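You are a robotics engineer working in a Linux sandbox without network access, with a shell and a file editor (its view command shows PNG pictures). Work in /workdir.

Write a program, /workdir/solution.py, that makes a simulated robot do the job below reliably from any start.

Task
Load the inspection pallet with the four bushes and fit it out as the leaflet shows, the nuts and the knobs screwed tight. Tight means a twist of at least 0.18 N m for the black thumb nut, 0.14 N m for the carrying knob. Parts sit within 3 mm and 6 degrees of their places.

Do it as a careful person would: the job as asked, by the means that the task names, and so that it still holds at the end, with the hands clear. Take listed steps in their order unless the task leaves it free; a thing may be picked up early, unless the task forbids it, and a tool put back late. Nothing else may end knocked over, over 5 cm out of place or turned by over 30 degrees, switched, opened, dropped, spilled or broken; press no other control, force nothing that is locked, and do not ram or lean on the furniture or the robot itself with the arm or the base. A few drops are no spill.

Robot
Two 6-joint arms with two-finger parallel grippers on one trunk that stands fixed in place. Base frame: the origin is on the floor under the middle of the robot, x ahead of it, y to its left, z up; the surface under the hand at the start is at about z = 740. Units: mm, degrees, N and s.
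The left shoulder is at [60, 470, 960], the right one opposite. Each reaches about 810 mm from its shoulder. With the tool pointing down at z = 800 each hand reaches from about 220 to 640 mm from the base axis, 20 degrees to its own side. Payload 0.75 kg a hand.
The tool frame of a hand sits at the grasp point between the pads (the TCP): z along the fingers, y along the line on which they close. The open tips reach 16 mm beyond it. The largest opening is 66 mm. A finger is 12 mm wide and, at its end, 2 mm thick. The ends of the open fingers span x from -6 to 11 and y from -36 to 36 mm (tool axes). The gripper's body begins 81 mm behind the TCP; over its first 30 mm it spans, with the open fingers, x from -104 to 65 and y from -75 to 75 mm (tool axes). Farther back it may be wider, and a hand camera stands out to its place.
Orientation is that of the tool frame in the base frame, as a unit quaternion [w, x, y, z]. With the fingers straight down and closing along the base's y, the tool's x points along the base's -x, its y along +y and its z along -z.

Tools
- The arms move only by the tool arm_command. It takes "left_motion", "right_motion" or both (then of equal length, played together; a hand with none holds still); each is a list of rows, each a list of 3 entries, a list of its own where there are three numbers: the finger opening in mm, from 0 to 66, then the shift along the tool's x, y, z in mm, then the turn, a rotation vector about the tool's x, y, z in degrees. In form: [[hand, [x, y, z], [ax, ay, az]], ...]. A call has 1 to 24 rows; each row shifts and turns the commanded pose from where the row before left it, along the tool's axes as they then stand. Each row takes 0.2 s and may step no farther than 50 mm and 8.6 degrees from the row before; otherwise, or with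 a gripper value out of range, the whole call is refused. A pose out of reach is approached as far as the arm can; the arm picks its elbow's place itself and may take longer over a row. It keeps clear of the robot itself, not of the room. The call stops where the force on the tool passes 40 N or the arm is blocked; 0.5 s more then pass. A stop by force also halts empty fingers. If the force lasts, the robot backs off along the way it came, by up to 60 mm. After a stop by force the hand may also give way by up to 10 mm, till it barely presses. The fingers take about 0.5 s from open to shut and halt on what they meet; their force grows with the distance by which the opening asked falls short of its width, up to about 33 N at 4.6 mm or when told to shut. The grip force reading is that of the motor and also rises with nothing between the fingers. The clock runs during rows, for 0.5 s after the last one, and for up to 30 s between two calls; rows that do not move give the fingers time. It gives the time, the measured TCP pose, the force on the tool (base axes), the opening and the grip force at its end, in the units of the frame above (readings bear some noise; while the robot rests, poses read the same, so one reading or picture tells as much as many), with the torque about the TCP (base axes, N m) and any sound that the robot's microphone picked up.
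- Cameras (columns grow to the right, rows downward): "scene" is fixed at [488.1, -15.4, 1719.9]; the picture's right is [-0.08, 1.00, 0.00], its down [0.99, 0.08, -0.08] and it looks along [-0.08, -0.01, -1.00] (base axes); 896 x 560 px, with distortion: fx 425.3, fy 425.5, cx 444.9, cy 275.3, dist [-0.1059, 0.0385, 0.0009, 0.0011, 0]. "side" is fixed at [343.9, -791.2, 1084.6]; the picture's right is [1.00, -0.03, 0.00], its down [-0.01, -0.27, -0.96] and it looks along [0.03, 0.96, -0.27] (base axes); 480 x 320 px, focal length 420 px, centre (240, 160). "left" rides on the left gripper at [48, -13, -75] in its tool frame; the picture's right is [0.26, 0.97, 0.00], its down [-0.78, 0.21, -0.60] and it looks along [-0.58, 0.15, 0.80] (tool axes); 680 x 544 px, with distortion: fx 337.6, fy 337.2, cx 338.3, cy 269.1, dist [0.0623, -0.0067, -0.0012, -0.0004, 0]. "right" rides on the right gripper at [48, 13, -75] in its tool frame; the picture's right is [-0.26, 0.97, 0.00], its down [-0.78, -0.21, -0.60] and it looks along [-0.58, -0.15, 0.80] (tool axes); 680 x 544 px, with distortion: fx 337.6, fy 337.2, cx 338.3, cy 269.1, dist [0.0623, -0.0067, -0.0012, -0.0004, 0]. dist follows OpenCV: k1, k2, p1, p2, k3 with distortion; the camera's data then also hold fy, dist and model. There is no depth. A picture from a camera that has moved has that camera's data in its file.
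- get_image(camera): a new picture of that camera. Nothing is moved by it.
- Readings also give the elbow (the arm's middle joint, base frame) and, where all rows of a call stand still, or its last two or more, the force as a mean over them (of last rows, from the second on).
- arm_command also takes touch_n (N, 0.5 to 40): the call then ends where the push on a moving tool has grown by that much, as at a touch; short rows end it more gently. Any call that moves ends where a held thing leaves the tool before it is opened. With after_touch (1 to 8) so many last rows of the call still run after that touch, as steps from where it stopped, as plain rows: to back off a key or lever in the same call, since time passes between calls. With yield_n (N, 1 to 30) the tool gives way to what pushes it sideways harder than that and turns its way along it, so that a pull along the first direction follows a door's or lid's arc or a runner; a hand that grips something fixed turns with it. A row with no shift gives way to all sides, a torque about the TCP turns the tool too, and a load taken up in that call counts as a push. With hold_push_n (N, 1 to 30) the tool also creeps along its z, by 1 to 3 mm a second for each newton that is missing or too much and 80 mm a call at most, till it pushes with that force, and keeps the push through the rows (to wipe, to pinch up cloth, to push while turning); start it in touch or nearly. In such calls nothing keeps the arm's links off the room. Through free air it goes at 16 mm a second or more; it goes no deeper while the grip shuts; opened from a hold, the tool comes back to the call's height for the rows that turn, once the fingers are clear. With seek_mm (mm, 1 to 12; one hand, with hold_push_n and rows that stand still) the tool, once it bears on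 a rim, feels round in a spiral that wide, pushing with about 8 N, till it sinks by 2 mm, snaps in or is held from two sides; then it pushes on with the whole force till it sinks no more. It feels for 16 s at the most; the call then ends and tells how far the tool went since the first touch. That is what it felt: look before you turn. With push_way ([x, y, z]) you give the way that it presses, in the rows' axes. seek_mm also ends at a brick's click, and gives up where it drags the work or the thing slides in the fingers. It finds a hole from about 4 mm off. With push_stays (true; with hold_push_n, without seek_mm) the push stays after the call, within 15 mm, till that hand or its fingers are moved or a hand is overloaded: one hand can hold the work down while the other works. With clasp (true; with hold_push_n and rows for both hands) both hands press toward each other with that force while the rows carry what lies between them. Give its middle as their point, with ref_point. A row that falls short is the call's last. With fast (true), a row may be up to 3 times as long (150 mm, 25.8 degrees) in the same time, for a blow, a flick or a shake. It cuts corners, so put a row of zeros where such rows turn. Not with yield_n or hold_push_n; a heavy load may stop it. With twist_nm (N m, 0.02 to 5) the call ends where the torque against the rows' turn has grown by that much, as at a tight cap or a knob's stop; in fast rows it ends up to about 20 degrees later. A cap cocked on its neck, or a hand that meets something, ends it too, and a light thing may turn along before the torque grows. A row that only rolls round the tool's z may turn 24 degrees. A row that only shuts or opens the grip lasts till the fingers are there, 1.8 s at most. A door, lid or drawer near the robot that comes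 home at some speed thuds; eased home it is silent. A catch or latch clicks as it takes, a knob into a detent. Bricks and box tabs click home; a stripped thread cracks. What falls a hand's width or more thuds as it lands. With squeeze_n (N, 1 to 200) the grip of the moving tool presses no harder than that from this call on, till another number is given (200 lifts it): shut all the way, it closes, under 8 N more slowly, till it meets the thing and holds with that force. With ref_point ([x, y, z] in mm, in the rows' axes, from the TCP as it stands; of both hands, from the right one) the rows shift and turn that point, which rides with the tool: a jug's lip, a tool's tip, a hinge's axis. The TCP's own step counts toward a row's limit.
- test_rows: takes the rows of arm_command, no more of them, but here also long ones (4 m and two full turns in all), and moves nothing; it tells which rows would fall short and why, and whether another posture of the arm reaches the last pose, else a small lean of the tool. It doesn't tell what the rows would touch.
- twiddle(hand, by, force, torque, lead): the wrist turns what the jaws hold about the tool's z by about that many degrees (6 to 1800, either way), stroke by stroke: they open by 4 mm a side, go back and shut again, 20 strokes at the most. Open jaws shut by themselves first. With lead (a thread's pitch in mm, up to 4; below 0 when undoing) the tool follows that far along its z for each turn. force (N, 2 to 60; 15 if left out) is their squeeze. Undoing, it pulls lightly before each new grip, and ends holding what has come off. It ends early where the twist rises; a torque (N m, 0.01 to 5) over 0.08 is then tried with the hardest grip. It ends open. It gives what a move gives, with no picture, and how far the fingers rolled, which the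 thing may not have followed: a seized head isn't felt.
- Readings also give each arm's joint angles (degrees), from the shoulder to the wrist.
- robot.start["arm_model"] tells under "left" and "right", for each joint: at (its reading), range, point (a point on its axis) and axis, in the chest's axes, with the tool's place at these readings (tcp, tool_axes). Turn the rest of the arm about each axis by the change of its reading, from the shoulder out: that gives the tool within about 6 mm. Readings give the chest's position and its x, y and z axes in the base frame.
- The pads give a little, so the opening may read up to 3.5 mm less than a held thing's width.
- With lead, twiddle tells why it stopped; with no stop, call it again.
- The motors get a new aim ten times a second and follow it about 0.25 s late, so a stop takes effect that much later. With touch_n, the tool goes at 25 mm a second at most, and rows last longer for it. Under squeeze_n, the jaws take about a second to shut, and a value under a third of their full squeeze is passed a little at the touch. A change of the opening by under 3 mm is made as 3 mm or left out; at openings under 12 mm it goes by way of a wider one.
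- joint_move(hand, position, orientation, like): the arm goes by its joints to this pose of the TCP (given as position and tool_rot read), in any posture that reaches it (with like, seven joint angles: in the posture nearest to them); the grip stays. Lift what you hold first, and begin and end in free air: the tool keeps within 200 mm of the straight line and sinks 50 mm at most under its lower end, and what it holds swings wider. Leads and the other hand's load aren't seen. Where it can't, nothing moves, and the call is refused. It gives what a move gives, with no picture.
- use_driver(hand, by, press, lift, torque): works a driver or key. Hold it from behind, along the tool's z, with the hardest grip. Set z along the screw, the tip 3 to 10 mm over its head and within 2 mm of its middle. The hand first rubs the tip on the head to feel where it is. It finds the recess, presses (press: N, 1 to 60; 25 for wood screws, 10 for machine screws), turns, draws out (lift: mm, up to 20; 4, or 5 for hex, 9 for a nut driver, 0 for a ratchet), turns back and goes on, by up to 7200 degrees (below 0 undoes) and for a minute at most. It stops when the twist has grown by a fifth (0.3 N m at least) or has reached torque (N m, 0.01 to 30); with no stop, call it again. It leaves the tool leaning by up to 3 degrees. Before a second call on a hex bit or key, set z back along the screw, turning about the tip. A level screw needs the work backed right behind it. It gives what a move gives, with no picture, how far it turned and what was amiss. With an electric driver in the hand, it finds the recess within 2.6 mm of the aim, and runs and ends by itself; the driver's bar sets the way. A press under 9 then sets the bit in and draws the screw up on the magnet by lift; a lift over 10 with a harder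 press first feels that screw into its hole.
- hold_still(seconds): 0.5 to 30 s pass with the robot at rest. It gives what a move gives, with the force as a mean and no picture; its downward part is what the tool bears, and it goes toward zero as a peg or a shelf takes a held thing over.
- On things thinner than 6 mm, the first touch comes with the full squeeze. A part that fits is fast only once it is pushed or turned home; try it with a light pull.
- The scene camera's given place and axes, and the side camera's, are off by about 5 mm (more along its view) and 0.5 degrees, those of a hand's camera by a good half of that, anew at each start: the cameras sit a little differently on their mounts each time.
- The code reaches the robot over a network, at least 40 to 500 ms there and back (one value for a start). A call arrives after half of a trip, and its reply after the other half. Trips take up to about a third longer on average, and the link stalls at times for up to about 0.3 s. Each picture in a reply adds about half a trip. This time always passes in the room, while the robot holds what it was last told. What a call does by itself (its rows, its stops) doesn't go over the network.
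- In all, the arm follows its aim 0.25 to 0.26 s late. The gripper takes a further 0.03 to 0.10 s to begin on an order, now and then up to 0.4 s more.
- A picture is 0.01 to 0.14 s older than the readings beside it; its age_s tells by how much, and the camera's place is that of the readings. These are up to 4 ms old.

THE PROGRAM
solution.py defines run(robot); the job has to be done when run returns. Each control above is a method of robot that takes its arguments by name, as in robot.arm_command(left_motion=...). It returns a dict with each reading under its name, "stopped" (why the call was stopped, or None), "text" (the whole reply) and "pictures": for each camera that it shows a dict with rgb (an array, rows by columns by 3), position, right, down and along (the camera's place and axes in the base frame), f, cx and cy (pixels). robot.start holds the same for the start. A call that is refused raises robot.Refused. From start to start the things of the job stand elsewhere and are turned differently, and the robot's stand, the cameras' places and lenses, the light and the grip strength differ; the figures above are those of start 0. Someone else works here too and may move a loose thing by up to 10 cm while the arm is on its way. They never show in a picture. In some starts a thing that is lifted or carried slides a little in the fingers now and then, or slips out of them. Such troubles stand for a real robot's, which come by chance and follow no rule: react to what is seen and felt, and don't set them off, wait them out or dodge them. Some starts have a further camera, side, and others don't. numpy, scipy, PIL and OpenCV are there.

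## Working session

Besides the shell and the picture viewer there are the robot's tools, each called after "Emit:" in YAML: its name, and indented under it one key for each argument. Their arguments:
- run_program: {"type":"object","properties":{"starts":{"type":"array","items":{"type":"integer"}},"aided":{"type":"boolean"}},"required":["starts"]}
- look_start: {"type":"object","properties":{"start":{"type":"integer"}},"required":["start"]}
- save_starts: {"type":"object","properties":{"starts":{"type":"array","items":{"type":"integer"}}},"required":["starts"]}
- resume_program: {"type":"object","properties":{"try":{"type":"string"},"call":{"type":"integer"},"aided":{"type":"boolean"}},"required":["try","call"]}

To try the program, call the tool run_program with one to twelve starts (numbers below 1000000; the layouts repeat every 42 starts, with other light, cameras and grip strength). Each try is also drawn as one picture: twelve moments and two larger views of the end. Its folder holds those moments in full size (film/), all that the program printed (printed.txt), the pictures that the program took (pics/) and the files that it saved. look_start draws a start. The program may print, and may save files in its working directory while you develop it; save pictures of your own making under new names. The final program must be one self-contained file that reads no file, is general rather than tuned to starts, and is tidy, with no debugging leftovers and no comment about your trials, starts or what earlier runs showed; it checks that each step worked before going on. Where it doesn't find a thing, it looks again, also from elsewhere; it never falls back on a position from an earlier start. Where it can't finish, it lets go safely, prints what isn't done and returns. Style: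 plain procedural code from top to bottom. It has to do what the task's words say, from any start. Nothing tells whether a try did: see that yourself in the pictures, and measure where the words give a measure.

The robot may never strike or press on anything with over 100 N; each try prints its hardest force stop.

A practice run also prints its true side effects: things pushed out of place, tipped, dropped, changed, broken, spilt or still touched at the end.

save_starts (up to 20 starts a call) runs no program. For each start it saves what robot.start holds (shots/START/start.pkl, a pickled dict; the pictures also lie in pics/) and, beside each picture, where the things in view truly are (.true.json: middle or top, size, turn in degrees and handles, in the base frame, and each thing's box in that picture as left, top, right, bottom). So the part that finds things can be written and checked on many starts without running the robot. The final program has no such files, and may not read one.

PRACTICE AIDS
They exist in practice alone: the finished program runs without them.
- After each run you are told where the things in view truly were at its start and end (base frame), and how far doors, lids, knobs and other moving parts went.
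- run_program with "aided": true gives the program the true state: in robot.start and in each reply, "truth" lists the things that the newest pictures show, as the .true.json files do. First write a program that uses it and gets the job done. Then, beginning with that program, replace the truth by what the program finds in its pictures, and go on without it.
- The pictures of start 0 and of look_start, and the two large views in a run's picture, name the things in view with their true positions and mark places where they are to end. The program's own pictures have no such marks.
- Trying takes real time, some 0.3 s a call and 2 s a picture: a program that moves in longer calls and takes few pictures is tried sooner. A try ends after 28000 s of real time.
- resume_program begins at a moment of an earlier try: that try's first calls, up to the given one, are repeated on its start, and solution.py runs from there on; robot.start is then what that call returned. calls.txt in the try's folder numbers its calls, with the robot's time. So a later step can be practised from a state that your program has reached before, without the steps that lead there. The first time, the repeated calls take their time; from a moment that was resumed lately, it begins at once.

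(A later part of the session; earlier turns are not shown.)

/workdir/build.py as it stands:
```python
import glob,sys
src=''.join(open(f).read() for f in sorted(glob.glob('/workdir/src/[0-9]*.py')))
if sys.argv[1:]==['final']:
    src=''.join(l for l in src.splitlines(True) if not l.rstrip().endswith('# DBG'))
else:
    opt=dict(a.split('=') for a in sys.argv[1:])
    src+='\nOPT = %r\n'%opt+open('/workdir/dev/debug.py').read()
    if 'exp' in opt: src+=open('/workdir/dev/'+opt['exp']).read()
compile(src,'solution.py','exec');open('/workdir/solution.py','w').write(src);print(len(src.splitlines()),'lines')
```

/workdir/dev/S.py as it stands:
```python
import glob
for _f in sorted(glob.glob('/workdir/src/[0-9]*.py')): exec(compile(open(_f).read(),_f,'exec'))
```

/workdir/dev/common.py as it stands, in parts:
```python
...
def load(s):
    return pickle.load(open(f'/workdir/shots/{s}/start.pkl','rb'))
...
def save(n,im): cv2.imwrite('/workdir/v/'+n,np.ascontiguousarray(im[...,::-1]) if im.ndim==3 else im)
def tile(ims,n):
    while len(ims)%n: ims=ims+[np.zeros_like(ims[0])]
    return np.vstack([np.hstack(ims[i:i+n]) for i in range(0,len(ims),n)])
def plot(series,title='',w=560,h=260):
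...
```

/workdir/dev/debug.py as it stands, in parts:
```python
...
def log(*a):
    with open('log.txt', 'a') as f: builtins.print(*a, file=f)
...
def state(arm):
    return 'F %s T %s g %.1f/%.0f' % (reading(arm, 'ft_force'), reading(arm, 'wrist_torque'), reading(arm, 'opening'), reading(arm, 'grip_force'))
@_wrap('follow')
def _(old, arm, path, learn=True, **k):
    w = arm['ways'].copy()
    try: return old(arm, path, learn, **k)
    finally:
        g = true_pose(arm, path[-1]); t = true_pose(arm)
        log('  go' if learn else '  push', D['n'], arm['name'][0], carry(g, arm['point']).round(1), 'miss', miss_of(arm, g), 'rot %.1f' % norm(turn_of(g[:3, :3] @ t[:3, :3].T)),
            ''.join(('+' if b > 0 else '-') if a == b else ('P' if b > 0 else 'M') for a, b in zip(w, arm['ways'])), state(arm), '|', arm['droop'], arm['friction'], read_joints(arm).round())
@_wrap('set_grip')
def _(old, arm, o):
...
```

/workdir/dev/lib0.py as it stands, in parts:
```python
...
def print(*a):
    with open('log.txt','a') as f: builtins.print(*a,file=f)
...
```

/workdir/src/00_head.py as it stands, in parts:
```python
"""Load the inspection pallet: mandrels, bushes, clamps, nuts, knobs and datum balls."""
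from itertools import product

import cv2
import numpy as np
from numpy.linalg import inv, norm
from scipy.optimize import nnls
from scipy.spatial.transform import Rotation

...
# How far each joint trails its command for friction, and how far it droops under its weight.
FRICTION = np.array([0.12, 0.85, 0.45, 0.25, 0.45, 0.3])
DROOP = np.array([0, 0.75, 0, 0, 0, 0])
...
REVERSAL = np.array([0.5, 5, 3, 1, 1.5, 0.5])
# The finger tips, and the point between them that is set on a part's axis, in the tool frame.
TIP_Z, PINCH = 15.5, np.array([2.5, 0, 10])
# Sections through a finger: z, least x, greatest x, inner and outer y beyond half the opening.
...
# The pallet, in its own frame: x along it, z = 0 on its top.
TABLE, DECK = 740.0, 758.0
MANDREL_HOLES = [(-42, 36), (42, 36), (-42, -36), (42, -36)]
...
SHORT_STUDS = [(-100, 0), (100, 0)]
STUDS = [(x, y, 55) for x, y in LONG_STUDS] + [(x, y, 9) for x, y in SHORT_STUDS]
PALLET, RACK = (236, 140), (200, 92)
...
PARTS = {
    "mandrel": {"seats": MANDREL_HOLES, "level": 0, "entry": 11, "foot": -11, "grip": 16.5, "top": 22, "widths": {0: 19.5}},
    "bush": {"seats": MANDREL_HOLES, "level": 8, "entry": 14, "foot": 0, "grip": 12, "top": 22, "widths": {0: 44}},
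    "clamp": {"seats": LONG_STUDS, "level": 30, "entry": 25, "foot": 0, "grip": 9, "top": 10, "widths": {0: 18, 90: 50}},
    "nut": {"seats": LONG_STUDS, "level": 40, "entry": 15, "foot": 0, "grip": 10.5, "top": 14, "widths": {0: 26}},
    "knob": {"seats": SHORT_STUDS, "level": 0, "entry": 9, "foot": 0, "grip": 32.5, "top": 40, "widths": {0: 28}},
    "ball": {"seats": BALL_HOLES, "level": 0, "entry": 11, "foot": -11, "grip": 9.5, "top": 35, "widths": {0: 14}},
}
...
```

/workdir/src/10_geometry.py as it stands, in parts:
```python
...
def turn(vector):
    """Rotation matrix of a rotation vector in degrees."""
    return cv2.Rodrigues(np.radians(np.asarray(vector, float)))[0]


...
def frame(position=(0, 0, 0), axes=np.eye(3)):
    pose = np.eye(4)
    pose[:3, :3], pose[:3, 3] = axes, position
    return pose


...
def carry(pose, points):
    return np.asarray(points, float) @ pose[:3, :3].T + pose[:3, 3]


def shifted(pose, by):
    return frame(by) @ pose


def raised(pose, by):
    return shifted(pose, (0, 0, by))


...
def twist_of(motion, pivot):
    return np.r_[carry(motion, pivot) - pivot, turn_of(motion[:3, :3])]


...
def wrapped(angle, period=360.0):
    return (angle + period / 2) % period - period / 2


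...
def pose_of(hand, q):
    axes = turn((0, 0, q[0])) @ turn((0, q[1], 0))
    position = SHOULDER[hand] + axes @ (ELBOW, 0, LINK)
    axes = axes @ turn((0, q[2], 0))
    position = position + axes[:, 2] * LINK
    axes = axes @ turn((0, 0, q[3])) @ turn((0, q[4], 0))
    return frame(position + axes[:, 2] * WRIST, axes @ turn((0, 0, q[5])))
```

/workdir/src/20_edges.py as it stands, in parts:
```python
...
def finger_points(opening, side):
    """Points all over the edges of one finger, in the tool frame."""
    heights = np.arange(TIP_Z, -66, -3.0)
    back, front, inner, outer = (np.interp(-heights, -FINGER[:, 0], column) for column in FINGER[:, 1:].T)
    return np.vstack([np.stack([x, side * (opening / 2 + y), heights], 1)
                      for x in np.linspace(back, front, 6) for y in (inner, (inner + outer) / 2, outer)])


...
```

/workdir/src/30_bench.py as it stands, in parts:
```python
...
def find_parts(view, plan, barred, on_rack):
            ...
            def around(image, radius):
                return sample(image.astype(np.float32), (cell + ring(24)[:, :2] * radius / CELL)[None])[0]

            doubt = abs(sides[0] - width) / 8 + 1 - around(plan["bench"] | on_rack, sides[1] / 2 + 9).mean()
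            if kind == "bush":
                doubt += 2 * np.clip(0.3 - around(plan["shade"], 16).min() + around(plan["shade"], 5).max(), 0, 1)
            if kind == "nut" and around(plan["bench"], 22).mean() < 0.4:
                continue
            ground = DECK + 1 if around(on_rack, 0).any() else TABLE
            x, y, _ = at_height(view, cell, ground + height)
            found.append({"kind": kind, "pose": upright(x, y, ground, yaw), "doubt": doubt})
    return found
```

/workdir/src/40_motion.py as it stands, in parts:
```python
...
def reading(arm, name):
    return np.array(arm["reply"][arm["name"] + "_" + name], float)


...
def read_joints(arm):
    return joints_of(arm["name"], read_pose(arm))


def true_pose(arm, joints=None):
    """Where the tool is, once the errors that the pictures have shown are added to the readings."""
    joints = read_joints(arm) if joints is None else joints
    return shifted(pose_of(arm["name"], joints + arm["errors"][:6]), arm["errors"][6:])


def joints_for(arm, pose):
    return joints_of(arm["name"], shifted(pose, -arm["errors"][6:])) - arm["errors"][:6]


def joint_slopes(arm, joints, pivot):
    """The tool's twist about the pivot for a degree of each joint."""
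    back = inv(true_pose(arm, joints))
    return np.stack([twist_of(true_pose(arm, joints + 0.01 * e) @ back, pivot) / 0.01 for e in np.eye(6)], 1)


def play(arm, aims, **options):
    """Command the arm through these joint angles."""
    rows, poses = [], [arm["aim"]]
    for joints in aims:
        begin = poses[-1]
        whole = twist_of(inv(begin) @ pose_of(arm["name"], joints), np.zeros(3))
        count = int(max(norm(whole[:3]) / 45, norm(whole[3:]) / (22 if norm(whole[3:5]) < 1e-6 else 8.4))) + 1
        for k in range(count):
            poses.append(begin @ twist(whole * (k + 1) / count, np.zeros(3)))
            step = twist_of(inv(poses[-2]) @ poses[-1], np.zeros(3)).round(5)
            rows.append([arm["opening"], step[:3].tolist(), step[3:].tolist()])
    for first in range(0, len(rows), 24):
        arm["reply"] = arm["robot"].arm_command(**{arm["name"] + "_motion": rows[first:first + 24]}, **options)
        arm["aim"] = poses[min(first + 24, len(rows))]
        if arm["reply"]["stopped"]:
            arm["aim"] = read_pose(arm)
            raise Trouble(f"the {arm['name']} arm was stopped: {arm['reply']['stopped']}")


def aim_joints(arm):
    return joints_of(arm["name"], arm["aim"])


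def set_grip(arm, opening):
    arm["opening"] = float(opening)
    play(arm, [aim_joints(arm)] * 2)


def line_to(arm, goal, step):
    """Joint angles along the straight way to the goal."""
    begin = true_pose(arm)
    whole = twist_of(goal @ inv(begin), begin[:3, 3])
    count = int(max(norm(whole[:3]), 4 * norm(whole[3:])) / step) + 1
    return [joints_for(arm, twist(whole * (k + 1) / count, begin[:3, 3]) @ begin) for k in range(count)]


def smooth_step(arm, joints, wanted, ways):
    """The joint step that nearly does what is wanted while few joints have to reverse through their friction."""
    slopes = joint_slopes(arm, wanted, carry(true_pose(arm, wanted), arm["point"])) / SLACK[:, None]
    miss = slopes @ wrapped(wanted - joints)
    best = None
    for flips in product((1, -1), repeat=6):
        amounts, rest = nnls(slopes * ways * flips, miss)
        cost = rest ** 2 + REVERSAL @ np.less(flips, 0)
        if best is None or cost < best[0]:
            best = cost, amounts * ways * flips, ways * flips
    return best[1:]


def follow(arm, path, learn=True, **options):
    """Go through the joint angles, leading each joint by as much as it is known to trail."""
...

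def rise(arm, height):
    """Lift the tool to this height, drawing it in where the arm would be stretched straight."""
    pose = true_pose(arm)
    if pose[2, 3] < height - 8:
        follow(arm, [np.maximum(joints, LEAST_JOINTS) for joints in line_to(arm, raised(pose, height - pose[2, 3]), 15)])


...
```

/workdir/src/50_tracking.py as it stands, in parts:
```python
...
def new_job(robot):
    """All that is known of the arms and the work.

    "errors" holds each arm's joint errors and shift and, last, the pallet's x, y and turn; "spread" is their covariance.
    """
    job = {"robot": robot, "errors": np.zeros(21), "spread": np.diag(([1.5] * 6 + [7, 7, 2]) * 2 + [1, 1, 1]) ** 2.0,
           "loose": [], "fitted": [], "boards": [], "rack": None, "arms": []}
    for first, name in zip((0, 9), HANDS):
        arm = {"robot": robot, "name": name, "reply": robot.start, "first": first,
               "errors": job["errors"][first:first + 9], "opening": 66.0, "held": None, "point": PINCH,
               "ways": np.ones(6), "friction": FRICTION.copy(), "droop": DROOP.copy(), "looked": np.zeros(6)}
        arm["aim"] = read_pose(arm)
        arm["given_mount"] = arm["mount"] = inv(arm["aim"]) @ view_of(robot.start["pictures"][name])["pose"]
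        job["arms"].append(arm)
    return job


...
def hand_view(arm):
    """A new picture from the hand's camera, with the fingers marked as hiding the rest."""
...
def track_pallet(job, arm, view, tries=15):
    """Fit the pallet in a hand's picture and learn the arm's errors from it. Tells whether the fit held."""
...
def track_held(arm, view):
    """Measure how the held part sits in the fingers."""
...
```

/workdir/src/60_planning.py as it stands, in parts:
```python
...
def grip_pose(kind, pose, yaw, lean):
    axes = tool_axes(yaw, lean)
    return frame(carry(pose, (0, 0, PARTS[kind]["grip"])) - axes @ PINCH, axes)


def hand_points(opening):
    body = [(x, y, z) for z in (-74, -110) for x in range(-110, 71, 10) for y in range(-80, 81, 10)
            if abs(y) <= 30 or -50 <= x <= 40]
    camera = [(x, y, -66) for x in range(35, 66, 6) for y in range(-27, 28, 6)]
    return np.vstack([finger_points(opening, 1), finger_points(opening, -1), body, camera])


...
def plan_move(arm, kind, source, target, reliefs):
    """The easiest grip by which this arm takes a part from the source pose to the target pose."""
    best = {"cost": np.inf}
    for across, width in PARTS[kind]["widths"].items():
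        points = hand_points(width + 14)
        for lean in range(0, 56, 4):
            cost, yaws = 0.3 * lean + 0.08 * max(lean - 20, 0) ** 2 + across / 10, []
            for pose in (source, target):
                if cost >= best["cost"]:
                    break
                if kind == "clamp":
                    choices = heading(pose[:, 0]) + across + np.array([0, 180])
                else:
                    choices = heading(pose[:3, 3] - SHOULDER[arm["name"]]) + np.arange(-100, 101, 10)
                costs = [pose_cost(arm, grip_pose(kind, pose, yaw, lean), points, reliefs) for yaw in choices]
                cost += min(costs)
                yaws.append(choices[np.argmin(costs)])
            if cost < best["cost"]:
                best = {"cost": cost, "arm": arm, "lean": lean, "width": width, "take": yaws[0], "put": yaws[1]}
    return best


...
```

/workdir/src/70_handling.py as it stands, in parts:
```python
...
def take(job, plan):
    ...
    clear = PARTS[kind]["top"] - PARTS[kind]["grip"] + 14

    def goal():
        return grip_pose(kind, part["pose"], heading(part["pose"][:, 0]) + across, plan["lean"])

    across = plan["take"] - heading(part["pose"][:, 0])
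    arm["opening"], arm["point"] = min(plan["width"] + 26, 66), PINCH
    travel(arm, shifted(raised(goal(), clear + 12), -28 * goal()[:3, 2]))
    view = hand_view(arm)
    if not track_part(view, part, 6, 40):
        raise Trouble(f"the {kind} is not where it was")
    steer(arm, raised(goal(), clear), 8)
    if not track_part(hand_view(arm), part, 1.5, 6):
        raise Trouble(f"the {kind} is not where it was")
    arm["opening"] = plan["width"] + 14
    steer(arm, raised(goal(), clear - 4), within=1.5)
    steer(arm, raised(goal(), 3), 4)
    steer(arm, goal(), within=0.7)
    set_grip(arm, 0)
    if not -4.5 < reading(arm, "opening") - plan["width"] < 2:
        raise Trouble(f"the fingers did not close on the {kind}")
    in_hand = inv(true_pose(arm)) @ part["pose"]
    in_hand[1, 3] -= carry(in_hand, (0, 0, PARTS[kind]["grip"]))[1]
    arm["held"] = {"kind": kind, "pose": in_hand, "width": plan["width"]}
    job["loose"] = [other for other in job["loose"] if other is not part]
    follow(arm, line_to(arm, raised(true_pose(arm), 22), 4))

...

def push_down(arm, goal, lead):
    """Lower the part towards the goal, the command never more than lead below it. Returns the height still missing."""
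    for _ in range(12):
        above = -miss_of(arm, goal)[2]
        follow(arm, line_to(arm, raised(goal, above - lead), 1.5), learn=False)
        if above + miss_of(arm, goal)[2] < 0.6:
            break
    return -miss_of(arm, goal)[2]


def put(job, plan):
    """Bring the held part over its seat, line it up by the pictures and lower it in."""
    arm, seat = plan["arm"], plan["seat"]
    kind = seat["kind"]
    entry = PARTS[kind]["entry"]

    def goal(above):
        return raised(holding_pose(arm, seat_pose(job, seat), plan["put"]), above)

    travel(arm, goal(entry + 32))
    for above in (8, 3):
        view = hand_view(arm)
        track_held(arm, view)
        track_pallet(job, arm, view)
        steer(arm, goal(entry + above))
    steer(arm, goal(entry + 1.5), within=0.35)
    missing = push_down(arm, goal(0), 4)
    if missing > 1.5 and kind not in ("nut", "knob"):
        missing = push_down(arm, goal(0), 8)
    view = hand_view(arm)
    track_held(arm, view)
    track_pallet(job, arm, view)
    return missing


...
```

Emit:
run_program:
  starts: [25]

```text
start 25: the program ran to its end; ended at 150 s after 114 calls; force stops 0; side effects: none; picture: runs/009_start25/film.png
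truly, at the start (base frame, mm): inspection pallet middle [459.0, -15.0, 777.0], turned -90.0 degrees; blue mandrel middle [345.0, -177.0, 764.0], turned 86.0 degrees; turned bush middle [291.0, 127.0, 751.0], turned -137.0 degrees; blue mandrel middle [341.0, -231.0, 764.0], turned 86.0 degrees; turned bush middle [424.0, 174.0, 751.0], turned 113.0 degrees; blue mandrel middle [398.0, -181.0, 764.0], turned 86.0 degrees; turned bush middle [708.0, 228.0, 751.0], turned -74.0 degrees; blue mandrel middle [395.0, -235.0, 764.0], turned 86.0 degrees; turned bush middle [502.0, 188.0, 751.0], turned 164.0 degrees; datum ball middle [452.0, -185.0, 771.0], turned 86.0 degrees; datum ball middle [449.0, -238.0, 771.0], turned 86.0 degrees; datum ball middle [506.0, -188.0, 771.0], turned 86.0 degrees; bridge clamp middle [572.0, 100.0, 745.0], turned -172.0 degrees; bridge clamp middle [347.0, 16.0, 745.0], turned -75.0 degrees; black thumb nut middle [288.0, -108.0, 747.0], turned -87.0 degrees; carrying knob middle [355.0, -326.0, 760.0], turned 10.0 degrees
truly, at the end (base frame, mm): inspection pallet middle [459.0, -15.0, 777.0], turned -90.0 degrees; blue mandrel middle [345.0, -177.0, 764.0], turned 86.0 degrees; turned bush middle [291.0, 127.0, 751.0], turned -137.0 degrees; blue mandrel middle [341.0, -231.0, 764.0], turned 86.0 degrees; turned bush middle [424.0, 174.0, 751.0], turned 113.0 degrees; blue mandrel middle [398.0, -181.0, 764.0], turned 86.0 degrees; turned bush middle [708.0, 228.0, 751.0], turned -74.0 degrees; blue mandrel middle [395.0, -235.0, 764.0], turned 86.0 degrees; turned bush middle [502.0, 188.0, 751.0], turned 164.0 degrees; datum ball middle [452.0, -185.0, 771.0], turned 86.0 degrees; datum ball middle [449.0, -238.0, 771.0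], turned 86.0 degrees; datum ball middle [506.0, -188.0, 771.0], turned 86.0 degrees; bridge clamp middle [572.0, 100.0, 745.0], turned -172.0 degrees; bridge clamp middle [347.0, 16.0, 745.0], turned -75.0 degrees; black thumb nut middle [288.0, -108.0, 747.0], turned -87.0 degrees; carrying knob middle [355.0, -326.0, 760.0], turned 10.0 degrees
```

```bash
cd /workdir/dev; cat > a.py <<'E'
from common import *
from S import *
ims=[];s=25
L=pickle.load(open(f'../runs/009_start{s}/plant.pkl','rb'));A=np.array([l[1] for l in L]);R=np.array([l[2] for l in L]);Z=turn((0,0,40));J=np.array([np.delete(l[3],2) for l in L])
E=np.array([twist_of(pose_of('right',r)@inv(pose_of('right',a)),pose_of('right',a)[:3,3]) for a,r in zip(A,R)])
for j in range(6):ims.append(plot([A[:,j]-A[0,j],R[:,j]-A[0,j],J[:,j]-A[0,j]],f'{s} J{j+1}'))
ims+=[plot(list((E[:,:3]@Z).T),'radial(b) tang(r) z(g)'),plot(list((np.array([l[4] for l in L])@Z).T),'force'),plot(list((E[:,3:]@Z).T),'rot')]
save('m.png',tile(ims,3))
E
python3 a.py
```

```text
(no output)
```

View /workdir/v/m.png

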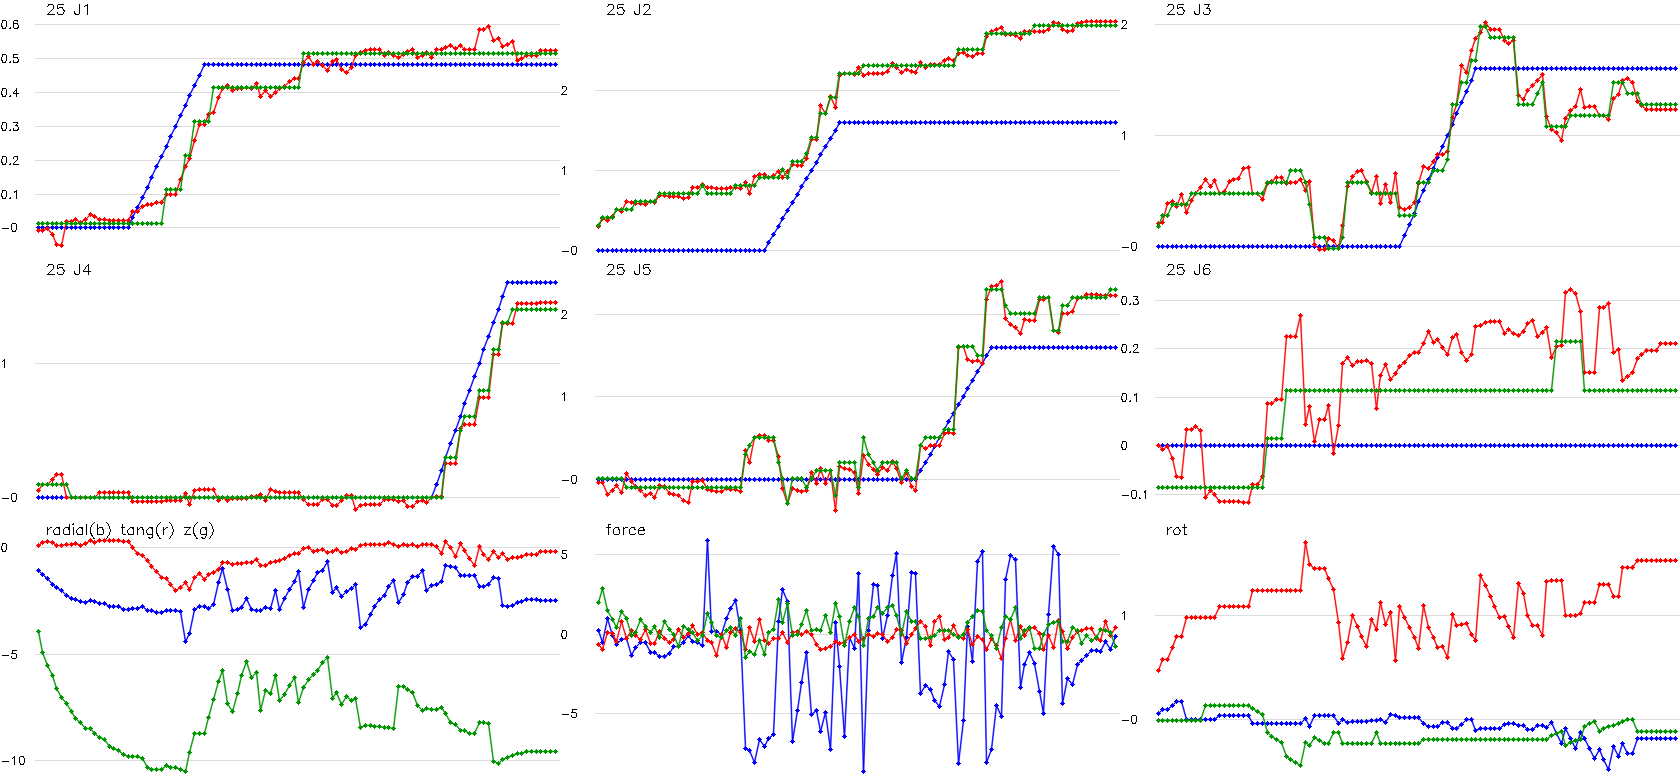

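```bash
cd /workdir/dev; cat > a.py <<'E'
from common import *
from S import *
np.set_printoptions(suppress=True,linewidth=200,precision=2)
L=pickle.load(open(f'../runs/009_start25/plant.pkl','rb'));A=np.array([l[1] for l in L]);R=np.array([l[2] for l in L]);Z=turn((0,0,40));J=np.array([np.delete(l[3],2) for l in L])
arm=dict(name='right',errors=np.zeros(9));p0=pose_of('right',A[0])[:3,3]
for i in range(30,84):
    l=L[i];T=(joint_slopes(arm,l[2],pose_of('right',l[2])[:3,3])*np.r_[[.0573]*3,1,1,1][:,None]).T@np.r_[l[4],l[5]]
    print(i,*((pose_of('right',A[i])[:3,3]-p0)@Z)[[0,2]].round(1),'|',*((pose_of('right',R[i])[:3,3]-p0)@Z)[[0,2]].round(1),'|',*(J[i]-A[0])[[1,2,4]].round(1),'|',*T[[1,2,4]].round(1))
E
python3 a.py | paste - -
```

```text
30 -0.0 0.0 | -3.0 -10.4 | 0.8 0.7 -0.1 | -0.5 -0.3 -0.0	31 -0.0 0.0 | -4.4 -10.5 | 0.8 0.6 0.3 | 1.2 2.2 1.3
32 -0.0 0.0 | -4.1 -9.6 | 0.8 0.4 0.4 | 1.0 2.1 1.4	33 -0.0 0.0 | -2.9 -8.7 | 0.8 0.1 0.5 | 1.1 2.3 1.5
34 -0.1 0.0 | -2.8 -8.7 | 0.9 0.1 0.5 | 0.6 1.7 1.3	35 -0.1 0.0 | -2.8 -8.7 | 0.9 0.1 0.5 | 1.1 2.1 1.3
36 -0.2 -0.9 | -3.0 -8.9 | 0.9 -0.0 0.5 | 0.4 1.7 1.4	37 -0.3 -1.9 | -2.9 -9.0 | 0.9 -0.0 0.5 | 0.4 1.6 1.4
38 -0.4 -2.8 | -2.0 -9.1 | 0.9 -0.0 0.2 | -1.1 -0.7 0.0	39 -0.5 -3.8 | -1.5 -9.5 | 1.0 0.1 0.0 | -0.4 -0.8 -0.4
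40 -0.6 -4.7 | -2.5 -12.0 | 0.9 0.6 -0.3 | -1.0 -0.9 -0.2	41 -0.7 -5.6 | -3.7 -13.3 | 1.1 0.6 0.0 | 0.4 1.7 1.2
42 -0.8 -6.6 | -3.7 -13.4 | 1.1 0.6 0.0 | 0.3 1.2 0.9	43 -0.9 -7.5 | -3.7 -13.5 | 1.1 0.6 0.0 | -0.0 0.7 0.7
44 -1.1 -8.5 | -3.5 -13.8 | 1.2 0.6 -0.1 | -0.6 0.0 0.4	45 -1.2 -9.4 | -4.1 -15.5 | 1.4 0.5 0.0 | 0.1 1.1 0.9
46 -1.3 -10.3 | -4.3 -16.2 | 1.4 0.5 0.1 | 0.1 1.1 0.9	47 -1.4 -11.3 | -4.4 -18.9 | 1.7 0.5 0.1 | 0.4 1.5 1.2
48 -1.6 -12.2 | -4.4 -18.9 | 1.7 0.5 0.1 | -0.2 1.0 1.1	49 -1.7 -13.2 | -4.5 -20.0 | 1.9 0.5 0.1 | 0.5 1.9 1.5
50 -1.8 -14.1 | -3.8 -20.1 | 1.9 0.5 -0.2 | -1.0 -0.6 -0.0	51 -1.9 -15.0 | -4.8 -22.2 | 2.2 0.3 0.2 | -0.3 0.3 0.5
52 -2.4 -15.5 | -4.7 -22.4 | 2.2 0.3 0.2 | 0.9 1.9 1.3	53 -2.8 -16.0 | -4.8 -22.5 | 2.2 0.3 0.2 | -0.3 -0.0 0.2
54 -3.3 -16.5 | -4.8 -22.6 | 2.2 0.3 0.2 | -0.7 -0.1 0.3	55 -3.7 -17.0 | -4.8 -24.3 | 2.2 0.6 -0.1 | -0.8 -1.2 -0.6
56 -4.2 -17.5 | -7.0 -24.1 | 2.3 0.6 0.5 | 1.0 2.3 1.6	57 -4.6 -18.0 | -6.6 -24.2 | 2.3 0.6 0.3 | -0.5 -0.2 0.1
58 -5.1 -18.5 | -6.6 -24.5 | 2.3 0.7 0.2 | -0.7 -1.0 -0.5	59 -5.5 -19.0 | -6.7 -24.8 | 2.3 0.7 0.1 | -1.0 -1.1 -0.5
60 -6.0 -19.5 | -7.1 -24.9 | 2.3 0.7 0.2 | -0.8 -0.5 -0.1	61 -6.4 -20.0 | -7.0 -25.2 | 2.3 0.8 0.2 | -1.1 -0.9 -0.3
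62 -6.9 -20.5 | -9.0 -27.6 | 2.3 1.3 0.2 | -1.2 -1.4 -0.6	63 -7.3 -21.0 | -9.2 -27.8 | 2.3 1.3 0.2 | -0.9 -1.5 -0.8
64 -7.8 -21.5 | -10.1 -28.9 | 2.3 1.5 0.0 | 0.1 0.4 0.3	65 -8.2 -22.0 | -10.3 -29.0 | 2.3 1.5 0.1 | -0.6 -0.2 0.2
66 -8.7 -22.5 | -10.6 -29.7 | 2.3 1.7 0.0 | -0.6 -1.1 -0.6	67 -9.2 -23.0 | -10.9 -30.1 | 2.3 1.7 0.0 | -0.6 -1.1 -0.6
68 -9.5 -23.0 | -13.2 -31.4 | 2.3 2.0 0.4 | 0.4 1.0 0.6	69 -9.9 -23.0 | -13.5 -31.3 | 2.3 2.0 0.5 | 0.4 0.9 0.6
70 -10.2 -22.9 | -13.3 -31.3 | 2.3 1.9 0.5 | 0.4 1.0 0.7	71 -10.5 -22.9 | -13.3 -31.3 | 2.3 1.9 0.5 | 0.4 1.1 0.8
72 -10.9 -22.9 | -13.3 -31.3 | 2.3 1.9 0.5 | 0.3 1.1 0.9	73 -11.2 -22.9 | -13.5 -31.3 | 2.3 1.9 0.6 | 0.1 0.7 0.5
74 -11.6 -22.9 | -13.4 -31.3 | 2.3 1.9 0.6 | -0.1 0.1 0.1	75 -11.9 -22.8 | -13.5 -31.3 | 2.3 1.9 0.6 | 0.0 0.3 0.2
76 -12.3 -22.8 | -14.9 -29.3 | 2.5 1.3 1.6 | 0.7 2.1 1.5	77 -12.6 -22.8 | -14.8 -29.3 | 2.5 1.3 1.6 | 0.5 1.5 1.1
78 -13.0 -22.8 | -14.6 -29.4 | 2.5 1.3 1.6 | -0.3 -0.2 0.0	79 -13.3 -22.7 | -14.7 -29.5 | 2.5 1.3 1.6 | -0.4 0.2 0.4
80 -13.7 -22.7 | -15.0 -30.1 | 2.5 1.4 1.5 | -1.1 -1.5 -0.7	81 -14.0 -22.7 | -15.1 -30.3 | 2.5 1.5 1.5 | -1.1 -1.6 -0.9
82 -14.4 -22.6 | -16.4 -30.2 | 2.7 1.1 2.3 | 0.5 2.0 1.5	83 -14.7 -22.6 | -16.5 -30.2 | 2.7 1.1 2.3 | 0.6 1.8 1.3
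```

```bash
cd /workdir; cat > dev/ed.py <<'E'
import glob
def F(n): return glob.glob(f'/workdir/src/{n}*.py')[0] if n[0].isdigit() else '/workdir/dev/'+n
def rep(n,*pairs):
    p=F(n);s=open(p).read()
    for a,b in zip(pairs[::2],pairs[1::2]):
        assert a in s,('missing',a)
        s=s.replace(a,b)
    open(p,'w').write(s)
def cut(n,a,b,new):
    p=F(n);s=open(p).read();i=s.index(a);j=s.index(b,i+1) if b else len(s)
    open(p,'w').write(s[:i]+new+s[j:])
E
cd dev; python3 - <<'E'
from ed import *
cut('40','def smooth_step','def rise','''def follow(arm, path, learn=0.5):
    """Go through the joint angles, leading each joint against its friction, and take the lead off at the end."""
    joints, lead, aims = read_joints(arm), np.zeros(6), []
    for wanted in path:
        lead = np.clip(lead + EAGERNESS * wrapped(wanted - joints), -FRICTION, FRICTION)
        aims.append(wanted + lead - arm["droop"])
        joints = wanted
    play(arm, aims + [aims[-1], joints - arm["droop"]])
    arm["droop"] += learn * np.clip(wrapped(read_joints(arm) - joints), -1, 1)


def miss_of(arm, goal):
    return carry(goal, arm["point"]) - carry(true_pose(arm), arm["point"])


def steer(arm, goal, step=5.0):
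    """Go straight to the goal through free air."""
    follow(arm, line_to(arm, goal, step))


def settle(arm, goal, across, height=1.5):
    """Shift the working point until it is this close to where the goal puts it."""
    for _ in range(8):
        miss = miss_of(arm, goal)
        if norm(miss[:2]) < across and abs(miss[2]) < height:
            break
        steer(arm, shifted(true_pose(arm), miss), 2)
        across *= 1.08


''')
rep('40','''        count = int(max(norm(whole[:3]) / 45''','''        count = int(max(norm(whole[:3]) / 45''')
cut('00','FRICTION =','# The finger tips','''FRICTION = np.array([0.11, 0.8, 0.3, 0.22, 0.25, 0.15])
DROOP = np.array([0, 0.6, 0, 0, 0, 0])
EAGERNESS = np.array([3, 6, 0.7, 1, 0.7, 1])
''')
rep('00','from itertools import product\n\n','','from scipy.optimize import nnls\n','','740.0, 758.0','740.0, 760.0','np.array([2.5, 0, 10])','np.array([4.0, 0, 12])','(x, y, 55)','(x, y, 53)',
 '"grip": 16.5, "top": 22, "widths": {0: 19.5}','"grip": 4.8, "top": 22, "widths": {0: 28}','"grip": 12,','"grip": 9,','"entry": 25, "foot": 0, "grip": 9,','"entry": 23, "foot": 0, "grip": 5,',
 '"entry": 15, "foot": 0, "grip": 10.5','"entry": 13, "foot": 0, "grip": 7.5','"grip": 32.5','"grip": 30','"grip": 9.5','"grip": 6')
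rep('30','ground = DECK + 1','ground = DECK - 1')
rep('50','''"ways": np.ones(6), "friction": FRICTION.copy(), ''','')
rep('60','''    return frame(carry(pose, (0, 0, PARTS[kind]["grip"])) - axes @ PINCH, axes)''','''    return frame(carry(pose, (0, 0, PARTS[kind]["grip"] + min(lean / 18, 1.8))) - axes @ PINCH, axes)''',
 'def hand_points(opening):','def hand_points(width):','''np.vstack([finger_points(opening, 1), finger_points(opening, -1), body, camera])''','''np.vstack([finger_points(opening, side) for opening in (width - 2, width + 12) for side in (1, -1)] + [body, camera])''','hand_points(width + 14)','hand_points(width)')
cut('70','''    arm["opening"] = plan["width"] + 14''','    set_grip(arm, 0)','''    set_grip(arm, plan["width"] + 12)
    settle(arm, raised(goal(), clear), 2.5, 8)
    steer(arm, raised(goal(), 3.5), 4)
    settle(arm, goal(), 1.0, 1.0)
''')
cut('70','def push_down','def put','''def push_down(arm, force):
    """Lower the tool until it bears on something with this force."""
    pose = true_pose(arm)
    down = np.sign(joints_for(arm, raised(pose, -1)) - read_joints(arm))
    offset = aim_joints(arm) - read_joints(arm) + down * FRICTION * (0, 1, 0, 0, 0, 0)
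    for depth in np.arange(3, 50, 3):
        play(arm, [joints_for(arm, raised(pose, part - depth)) + offset for part in (1.5, 0)])
        log('    down', depth, (carry(true_pose(arm), arm["point"]) - carry(pose, arm["point"])), state(arm))  # DBG
        if reading(arm, "ft_force")[2] > force:
            break


''')
cut('70','    for above in (8, 3):','    view = hand_view(arm)\n    track_held(arm, view)\n    track_pallet(job, arm, view)\n    return','''    for above in (10, 4):
        view = hand_view(arm)
        track_held(arm, view)
        track_pallet(job, arm, view)
        steer(arm, goal(entry + above))
    settle(arm, goal(entry + 1.5), 0.6)
    push_down(arm, 8)
''')
rep('70','    return missing\n','','learn=False','learn=0')
rep('debug.py','''def _(old, arm, path, learn=True, **k):
    w = arm['ways'].copy()''','''def _(old, arm, path, learn=0.5, **k):''','''
            \'\'.join(('+' if b > 0 else '-') if a == b else ('P' if b > 0 else 'M') for a, b in zip(w, arm['ways'])), state(arm), '|', arm['droop'], arm['friction'], read_joints(arm).round())''',''' state(arm), '|', arm['droop'], read_joints(arm).round())''')
E
cd ..; python3 build.py stop=nut; cat > dev/L.sh <<'E'
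#!/bin/bash
# L.sh run from to : compact log lines between call numbers
awk -v a=$2 -v b=$3 '{if($2 ~ /^[0-9]+$/ && $1!="down") n=$2} n>=a && n<=b' /workdir/runs/$1/log.txt | sed 's/ T \[[^]]*\]//; s/ |.*//; s/ sd .*//; s/  */ /g; s/\[ /[/g; s/ \]/]/g' | cut -c1-${4:-200}
E
chmod +x dev/L.sh
```

```text
1124 lines
```

Emit:
run_program:
  starts: [2,25,37]

```text
start 2: the program ran to its end; ended at 551 s after 346 calls; force stops 0; side effects: none; picture: runs/010_start2/film.png
truly, at the start (base frame, mm): inspection pallet middle [452.0, -228.0, 777.0], turned -88.0 degrees; blue mandrel middle [358.0, -396.0, 764.0], turned 90.0 degrees; turned bush middle [313.0, -208.0, 751.0], turned -64.0 degrees; blue mandrel middle [358.0, -450.0, 764.0], turned 90.0 degrees; turned bush middle [314.0, -119.0, 751.0], turned -17.0 degrees; blue mandrel middle [412.0, -396.0, 764.0], turned 90.0 degrees; turned bush middle [503.0, -64.0, 751.0], turned 93.0 degrees; blue mandrel middle [412.0, -450.0, 764.0], turned 90.0 degrees; turned bush middle [470.0, 22.0, 751.0], turned -118.0 degrees; datum ball middle [466.0, -396.0, 771.0], turned 90.0 degrees; datum ball middle [466.0, -450.0, 771.0], turned 90.0 degrees; datum ball middle [520.0, -396.0, 771.0], turned 90.0 degrees; bridge clamp middle [309.0, 30.0, 745.0], turned 60.0 degrees; bridge clamp middle [353.0, -41.0, 745.0], turned -139.0 degrees; black thumb nut middle [417.0, -56.0, 747.0], turned -21.0 degrees; carrying knob middle [372.0, -536.0, 760.0], turned -126.0 degrees
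truly, at the end (base frame, mm): inspection pallet middle [452.0, -228.0, 777.0], turned -88.0 degrees; blue mandrel middle [416.0, -187.0, 765.0], turned 97.0 degrees; turned bush middle [415.0, -187.0, 780.0], turned -72.0 degrees; blue mandrel middle [418.0, -271.0, 765.0], turned 104.0 degrees; turned bush middle [488.0, -184.0, 780.0], turned -38.0 degrees; blue mandrel middle [487.0, -184.0, 765.0], turned 112.0 degrees; turned bush middle [490.0, -268.0, 780.0], turned 74.0 degrees; blue mandrel middle [490.0, -268.0, 765.0], turned 111.0 degrees; turned bush middle [419.0, -270.0, 780.0], turned 151.0 degrees; datum ball middle [466.0, -396.0, 771.0], turned 90.0 degrees; datum ball middle [466.0, -450.0, 771.0], turned 89.0 degrees; datum ball middle [520.0, -396.0, 771.0], turned 90.0 degrees; bridge clamp middle [452.0, -185.0, 796.0], turned 92.0 degrees; bridge clamp middle [455.0, -269.0, 796.0], turned -88.0 degrees; black thumb nut middle [417.0, -56.0, 747.0], turned -21.0 degrees; carrying knob middle [372.0, -536.0, 760.0], turned -126.0 degrees

start 25: the program ran to its end; ended at 630 s after 394 calls; force stops 0; side effects: none; picture: runs/010_start25/film.png
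truly, at the start (base frame, mm): inspection pallet middle [459.0, -15.0, 777.0], turned -90.0 degrees; blue mandrel middle [345.0, -177.0, 764.0], turned 86.0 degrees; turned bush middle [291.0, 127.0, 751.0], turned -137.0 degrees; blue mandrel middle [341.0, -231.0, 764.0], turned 86.0 degrees; turned bush middle [424.0, 174.0, 751.0], turned 113.0 degrees; blue mandrel middle [398.0, -181.0, 764.0], turned 86.0 degrees; turned bush middle [708.0, 228.0, 751.0], turned -74.0 degrees; blue mandrel middle [395.0, -235.0, 764.0], turned 86.0 degrees; turned bush middle [502.0, 188.0, 751.0], turned 164.0 degrees; datum ball middle [452.0, -185.0, 771.0], turned 86.0 degrees; datum ball middle [449.0, -238.0, 771.0], turned 86.0 degrees; datum ball middle [506.0, -188.0, 771.0], turned 86.0 degrees; bridge clamp middle [572.0, 100.0, 745.0], turned -172.0 degrees; bridge clamp middle [347.0, 16.0, 745.0], turned -75.0 degrees; black thumb nut middle [288.0, -108.0, 747.0], turned -87.0 degrees; carrying knob middle [355.0, -326.0, 760.0], turned 10.0 degrees
truly, at the end (base frame, mm): inspection pallet middle [459.0, -13.0, 777.0], turned -90.0 degrees; blue mandrel middle [499.0, 19.0, 775.0], turned 132.0 degrees; turned bush middle [496.0, -55.0, 780.0], turned -171.0 degrees; blue mandrel middle [423.0, -56.0, 765.0], turned 64.0 degrees; turned bush middle [422.0, 28.0, 780.0], turned 111.0 degrees; blue mandrel middle [495.0, -55.0, 765.0], turned 58.0 degrees; turned bush middle [424.0, -56.0, 780.0], turned -68.0 degrees; blue mandrel middle [423.0, 28.0, 765.0], turned 164.0 degrees; turned bush middle [490.0, 24.0, 785.0], turned 136.0 degrees; datum ball middle [452.0, -185.0, 771.0], turned 86.0 degrees; datum ball middle [448.0, -238.0, 771.0], turned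 86.0 degrees; datum ball middle [506.0, -188.0, 771.0], turned 86.0 degrees; bridge clamp middle [421.0, -92.0, 770.0], turned 114.0 degrees; bridge clamp middle [459.0, 29.0, 794.0], turned -84.0 degrees; black thumb nut middle [288.0, -108.0, 747.0], turned -87.0 degrees; carrying knob middle [355.0, -326.0, 760.0], turned 10.0 degrees

start 37: the program ran to its end; ended at 269 s after 164 calls; force stops 0; side effects: none; picture: runs/010_start37/film.png
truly, at the start (base frame, mm): inspection pallet middle [594.0, -117.0, 777.0], turned -97.0 degrees; blue mandrel middle [460.0, -304.0, 764.0], turned 98.0 degrees; turned bush middle [391.0, -232.0, 751.0], turned -117.0 degrees; blue mandrel middle [468.0, -358.0, 764.0], turned 98.0 degrees; turned bush middle [467.0, 136.0, 751.0], turned 21.0 degrees; blue mandrel middle [514.0, -297.0, 764.0], turned 98.0 degrees; turned bush middle [463.0, -28.0, 751.0], turned -2.0 degrees; blue mandrel middle [521.0, -350.0, 764.0], turned 98.0 degrees; turned bush middle [578.0, 109.0, 751.0], turned 110.0 degrees; datum ball middle [567.0, -290.0, 771.0], turned 98.0 degrees; datum ball middle [575.0, -343.0, 771.0], turned 98.0 degrees; datum ball middle [621.0, -282.0, 771.0], turned 98.0 degrees; bridge clamp middle [502.0, 65.0, 745.0], turned 162.0 degrees; bridge clamp middle [368.0, -110.0, 745.0], turned 123.0 degrees; black thumb nut middle [394.0, 46.0, 747.0], turned -61.0 degrees; carrying knob middle [389.0, -412.0, 760.0], turned -125.0 degrees
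truly, at the end (base frame, mm): inspection pallet middle [594.0, -117.0, 777.0], turned -97.0 degrees; blue mandrel middle [563.0, -70.0, 765.0], turned 44.0 degrees; turned bush middle [391.0, -232.0, 751.0], turned -117.0 degrees; blue mandrel middle [553.0, -154.0, 765.0], turned 93.0 degrees; turned bush middle [467.0, 136.0, 751.0], turned 21.0 degrees; blue mandrel middle [641.0, -77.0, 772.0], turned -7.0 degrees; turned bush middle [410.0, -18.0, 751.0], turned -7.0 degrees; blue mandrel middle [625.0, -162.0, 765.0], turned 141.0 degrees; turned bush middle [578.0, 109.0, 751.0], turned 110.0 degrees; datum ball middle [567.0, -290.0, 771.0], turned 98.0 degrees; datum ball middle [575.0, -343.0, 771.0], turned 98.0 degrees; datum ball middle [621.0, -282.0, 771.0], turned 98.0 degrees; bridge clamp middle [502.0, 65.0, 745.0], turned 162.0 degrees; bridge clamp middle [368.0, -110.0, 745.0], turned 123.0 degrees; black thumb nut middle [394.0, 46.0, 747.0], turned -61.0 degrees; carrying knob middle [389.0, -412.0, 760.0], turned -125.0 degrees
= lambda *a, **k: f(old, *a, **k)
                                                             ~^^^^^^^^^^^^^^
  File "solution.py", line 1112, in _
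    return old(job, *a)
  File "solution.py", line 1016, in fit_next
    take(job, plan)
    ~~~~^^^^^^^^^^^
  File "solution.py", line 929, in take
    raise Trouble(f"the {kind} is not where it was")
<run_path>.Trouble: the bush is not where it was
```

```bash
cd /workdir; grep -h "PLAN\|END" runs/010_start{25,37}/log.txt | sed 's/  */ /g'; dev/L.sh 010_start25 19 52
```

```text
PLAN mandrel left cost 39 lean 32 take -66 put -6 [ 342. -178. 759.] -> [-42. 36. 0.] 2.1s
PLAN mandrel right cost 7 lean 8 take 41 put 14 [ 396. -181. 759.] -> [42. 36. 0.] 0.6s
PLAN mandrel right cost 12 lean 12 take -35 put 44 [ 392. -235. 759.] -> [-42. -36. 0.] 0.2s
PLAN mandrel right cost 3 lean 0 take 41 put 19 [ 338. -232. 759.] -> [ 42. -36. 0.] 0.1s
PLAN bush left cost 18 lean 12 take -33 put -46 [499. 187. 740.] -> [-42. 36. 8.] 0.4s
PLAN bush right cost 20 lean 20 take 69 put 34 [288. 128. 740.] -> [42. 36. 8.] 0.3s
PLAN bush left cost 13 lean 0 take -39 put -41 [421. 173. 740.] -> [-42. -36. 8.] 0.2s
PLAN bush left cost 41 lean 28 take -31 put -26 [705. 227. 740.] -> [ 42. -36. 8.] 0.1s
PLAN clamp left cost 24 lean 8 take 14 put -0 [345. 15. 740.] -> [-42. 0. 30.] 0.1s
PLAN clamp left cost 34 lean 28 take 368 put 270 [570. 99. 740.] -> [42. 0. 30.] 0.0s
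END 394 sim 630 real 1027
PLAN mandrel right cost 69 lean 36 take 91 put 4 [ 526. -289. 759.] -> [-42. 36. 0.] 1.5s
PLAN mandrel right cost 18 lean 20 take -45 put -2 [ 533. -342. 759.] -> [42. 36. 0.] 0.4s
PLAN mandrel right cost 14 lean 20 take 93 put 38 [ 473. -296. 759.] -> [-42. -36. 0.] 0.2s
PLAN mandrel right cost 3 lean 4 take 16 put 12 [ 479. -349. 759.] -> [ 42. -36. 0.] 0.1s
PLAN bush right cost 46 lean 32 take 87 put 24 [478. -22. 740.] -> [-42. 36. 8.] 0.5s
END 164 sim 268 real 435
 go 20 r [257. -647.3 958.] miss [0.63 -4.68 6.25] rot 1.5 F [-1.6 2.8 -2.1] g 66.0/0
 go 22 l [336.4 -164. 832.5] miss [0.78 0.51 -2.15] rot 0.8 F [3.2 -7.2 0.3] g 54.0/0
 fit 23 track_part [1.81 0.26 -0.78 -0.08 -0.13 0.] hits 124 share 0.86
 part mandrel True [344.14 -177.33 758.22] on pallet [163.32 -111.74 -1.78]
 go 24 l [344.1 -177.3 796.] miss [-0.22 4.53 -8.61] rot 0.7 F [-4.7 10.1 2.3] g 54.0/0
 fit 25 track_part [0.46 -1.1 2.91 0.05 0. 0.] hits 111 share 0.77
 part mandrel True [344.6 -178.44 761.13] on pallet [164.42 -111.27 1.13]
 grip 26 40 F [1. -5.5 -0.1] g 40.0/0
 go 27 l [344.6 -178.4 798.9] miss [-1.2 2.49 4.7] rot 0.3 F [5.4 -12.4 -2.4] g 40.0/0
 go 28 l [344.6 -178.4 798.9] miss [-1.05 1.22 2.3] rot 0.3 F [6.7 -15.4 -2.8] g 40.0/0
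 go 29 l [344.6 -178.4 771.2] miss [-0.79 3.38 -8.5] rot 0.7 F [-1.1 2.4 -1.1] g 40.0/0
 go 30 l [344.6 -178.4 767.7] miss [-1. 1.49 -3.6] rot 0.6 F [4.6 -10.8 -1.4] g 40.0/0
 go 31 l [344.6 -178.4 767.7] miss [0.01 -0.39 1.6] rot 0.2 F [5.5 -13.9 -2.4] g 40.0/0
 go 32 l [344.6 -178.4 767.7] miss [0.24 -0.61 1.5] rot 0.1 F [3.3 -9.3 -2.2] g 40.0/0
 go 33 l [344.6 -178.4 767.7] miss [0.46 -0.56 -1.41] rot 0.3 F [2.2 -7.1 -3.5] g 40.0/0
 go 34 l [344.6 -178.4 767.7] miss [0.33 1.27 -3.69] rot 0.5 F [3.8 -9.1 -1.5] g 40.0/0
 go 35 l [344.6 -178.4 767.7] miss [0.36 0.07 1.3] rot 0.3 F [5.1 -12.7 -0.9] g 40.0/0
 go 36 l [344.6 -178.4 767.7] miss [-0.43 1.85 -3.98] rot 0.4 F [2.4 -6.9 -1.5] g 40.0/0
 go 37 l [344.6 -178.4 767.7] miss [-0.39 0.99 -4.89] rot 0.2 F [-1. 3.6 -0.4] g 40.0/0
 grip 38 0 F [-2.3 7.6 -0.5] g 26.2/33
 go 39 l [344.9 -179.3 795.6] miss [1.04 -1.33 5.59] rot 0.4 F [-0.6 1.2 -2.1] g 26.2/33
 go 40 l [343.8 -177.9 872.8] miss [-0.65 -0.39 0.3] rot 0.3 F [-0.7 1.3 -2.7] g 26.2/32
 go 41 l [494. 27. 815.5] miss [2.36 0.92 -5.55] rot 1.1 F [2. -2.6 -0.8] g 26.2/33
 fit 42 track_held [1.93 0.18 1.45 0.71 -1.74 -0.45] hits 65 share 0.50
 fit 42 track_held [2.98 -0. -0.75 -0.31 -14.66 0.11] hits 102 share 0.82
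 held mandrel grip pt [10.34 0.04 18.2] axis [-19.41 -0.37] on pallet [-40.86 33.93 47.69] tilt 14.7
 fit 42 track_pallet [-1.67 1.14 0.66 -0.05 0.02 -0.36] hits 127 share 0.92
 pallet True moved [0.92 1.42 -0.61 0.02 0.05 0.36] point [-39.54 38.11 36.44]
 go 43 l [493. 27.4 770.] miss [1.78 1.12 -3.53] rot 0.3 F [3.2 -2.8 0.1] g 26.2/32
 fit 44 track_held [0.22 -0.02 -0.13 -0.14 0.14 0.04] hits 95 share 0.77
 held mandrel grip pt [10.57 0.04 18.05] axis [-19.55 -0.52] on pallet [-40.95 33.91 24.59] tilt 0.1
 fit 44 track_pallet [1.13 -0.48 -0.38 -0.05 -0.06 0.1] hits 106 share 0.87
 pallet True moved [-0.41 -1.05 0.38 -0.06 0.05 -0.1] point [-41.34 32.87 13.97]
 go 45 l [493.1 27.3 764.] miss [0.48 1.08 -2.42] rot 0.2 F [-1.2 1.4 -1.1] g 26.2/33
 go 46 l [493.1 27.3 761.5] miss [1.03 -0.56 1.46] rot 0.3 F [1.6 -0.7 -0.8] g 26.2/33
 go 47 l [493.1 27.3 761.5] miss [1.12 -0.65 1.35] rot 0.1 F [-0.3 0.1 -1.6] g 26.2/33
 go 48 l [493.1 27.3 761.5] miss [-0.92 -0.49 -1.91] rot 0.3 F [-2.4 2.3 -0.4] g 26.2/33
 go 49 l [493.1 27.3 761.5] miss [-1.98 1.05 -2.15] rot 0.4 F [0.7 -0.5 -1.2] g 26.2/32
 go 50 l [493.1 27.3 761.5] miss [0.24 -0.54 3.61] rot 0.3 F [6.2 -6.5 -1.3] g 26.2/33
 go 51 l [493.1 27.3 761.5] miss [1.79 -0.5 2.35] rot 0.4 F [5. -4.4 -1.3] g 26.2/33
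 go 52 l [493.1 27.3 761.5] miss [0.25 0.98 -2.52] rot 0.2 F [1.1 -0.8 0.7] g 26.2/33
```

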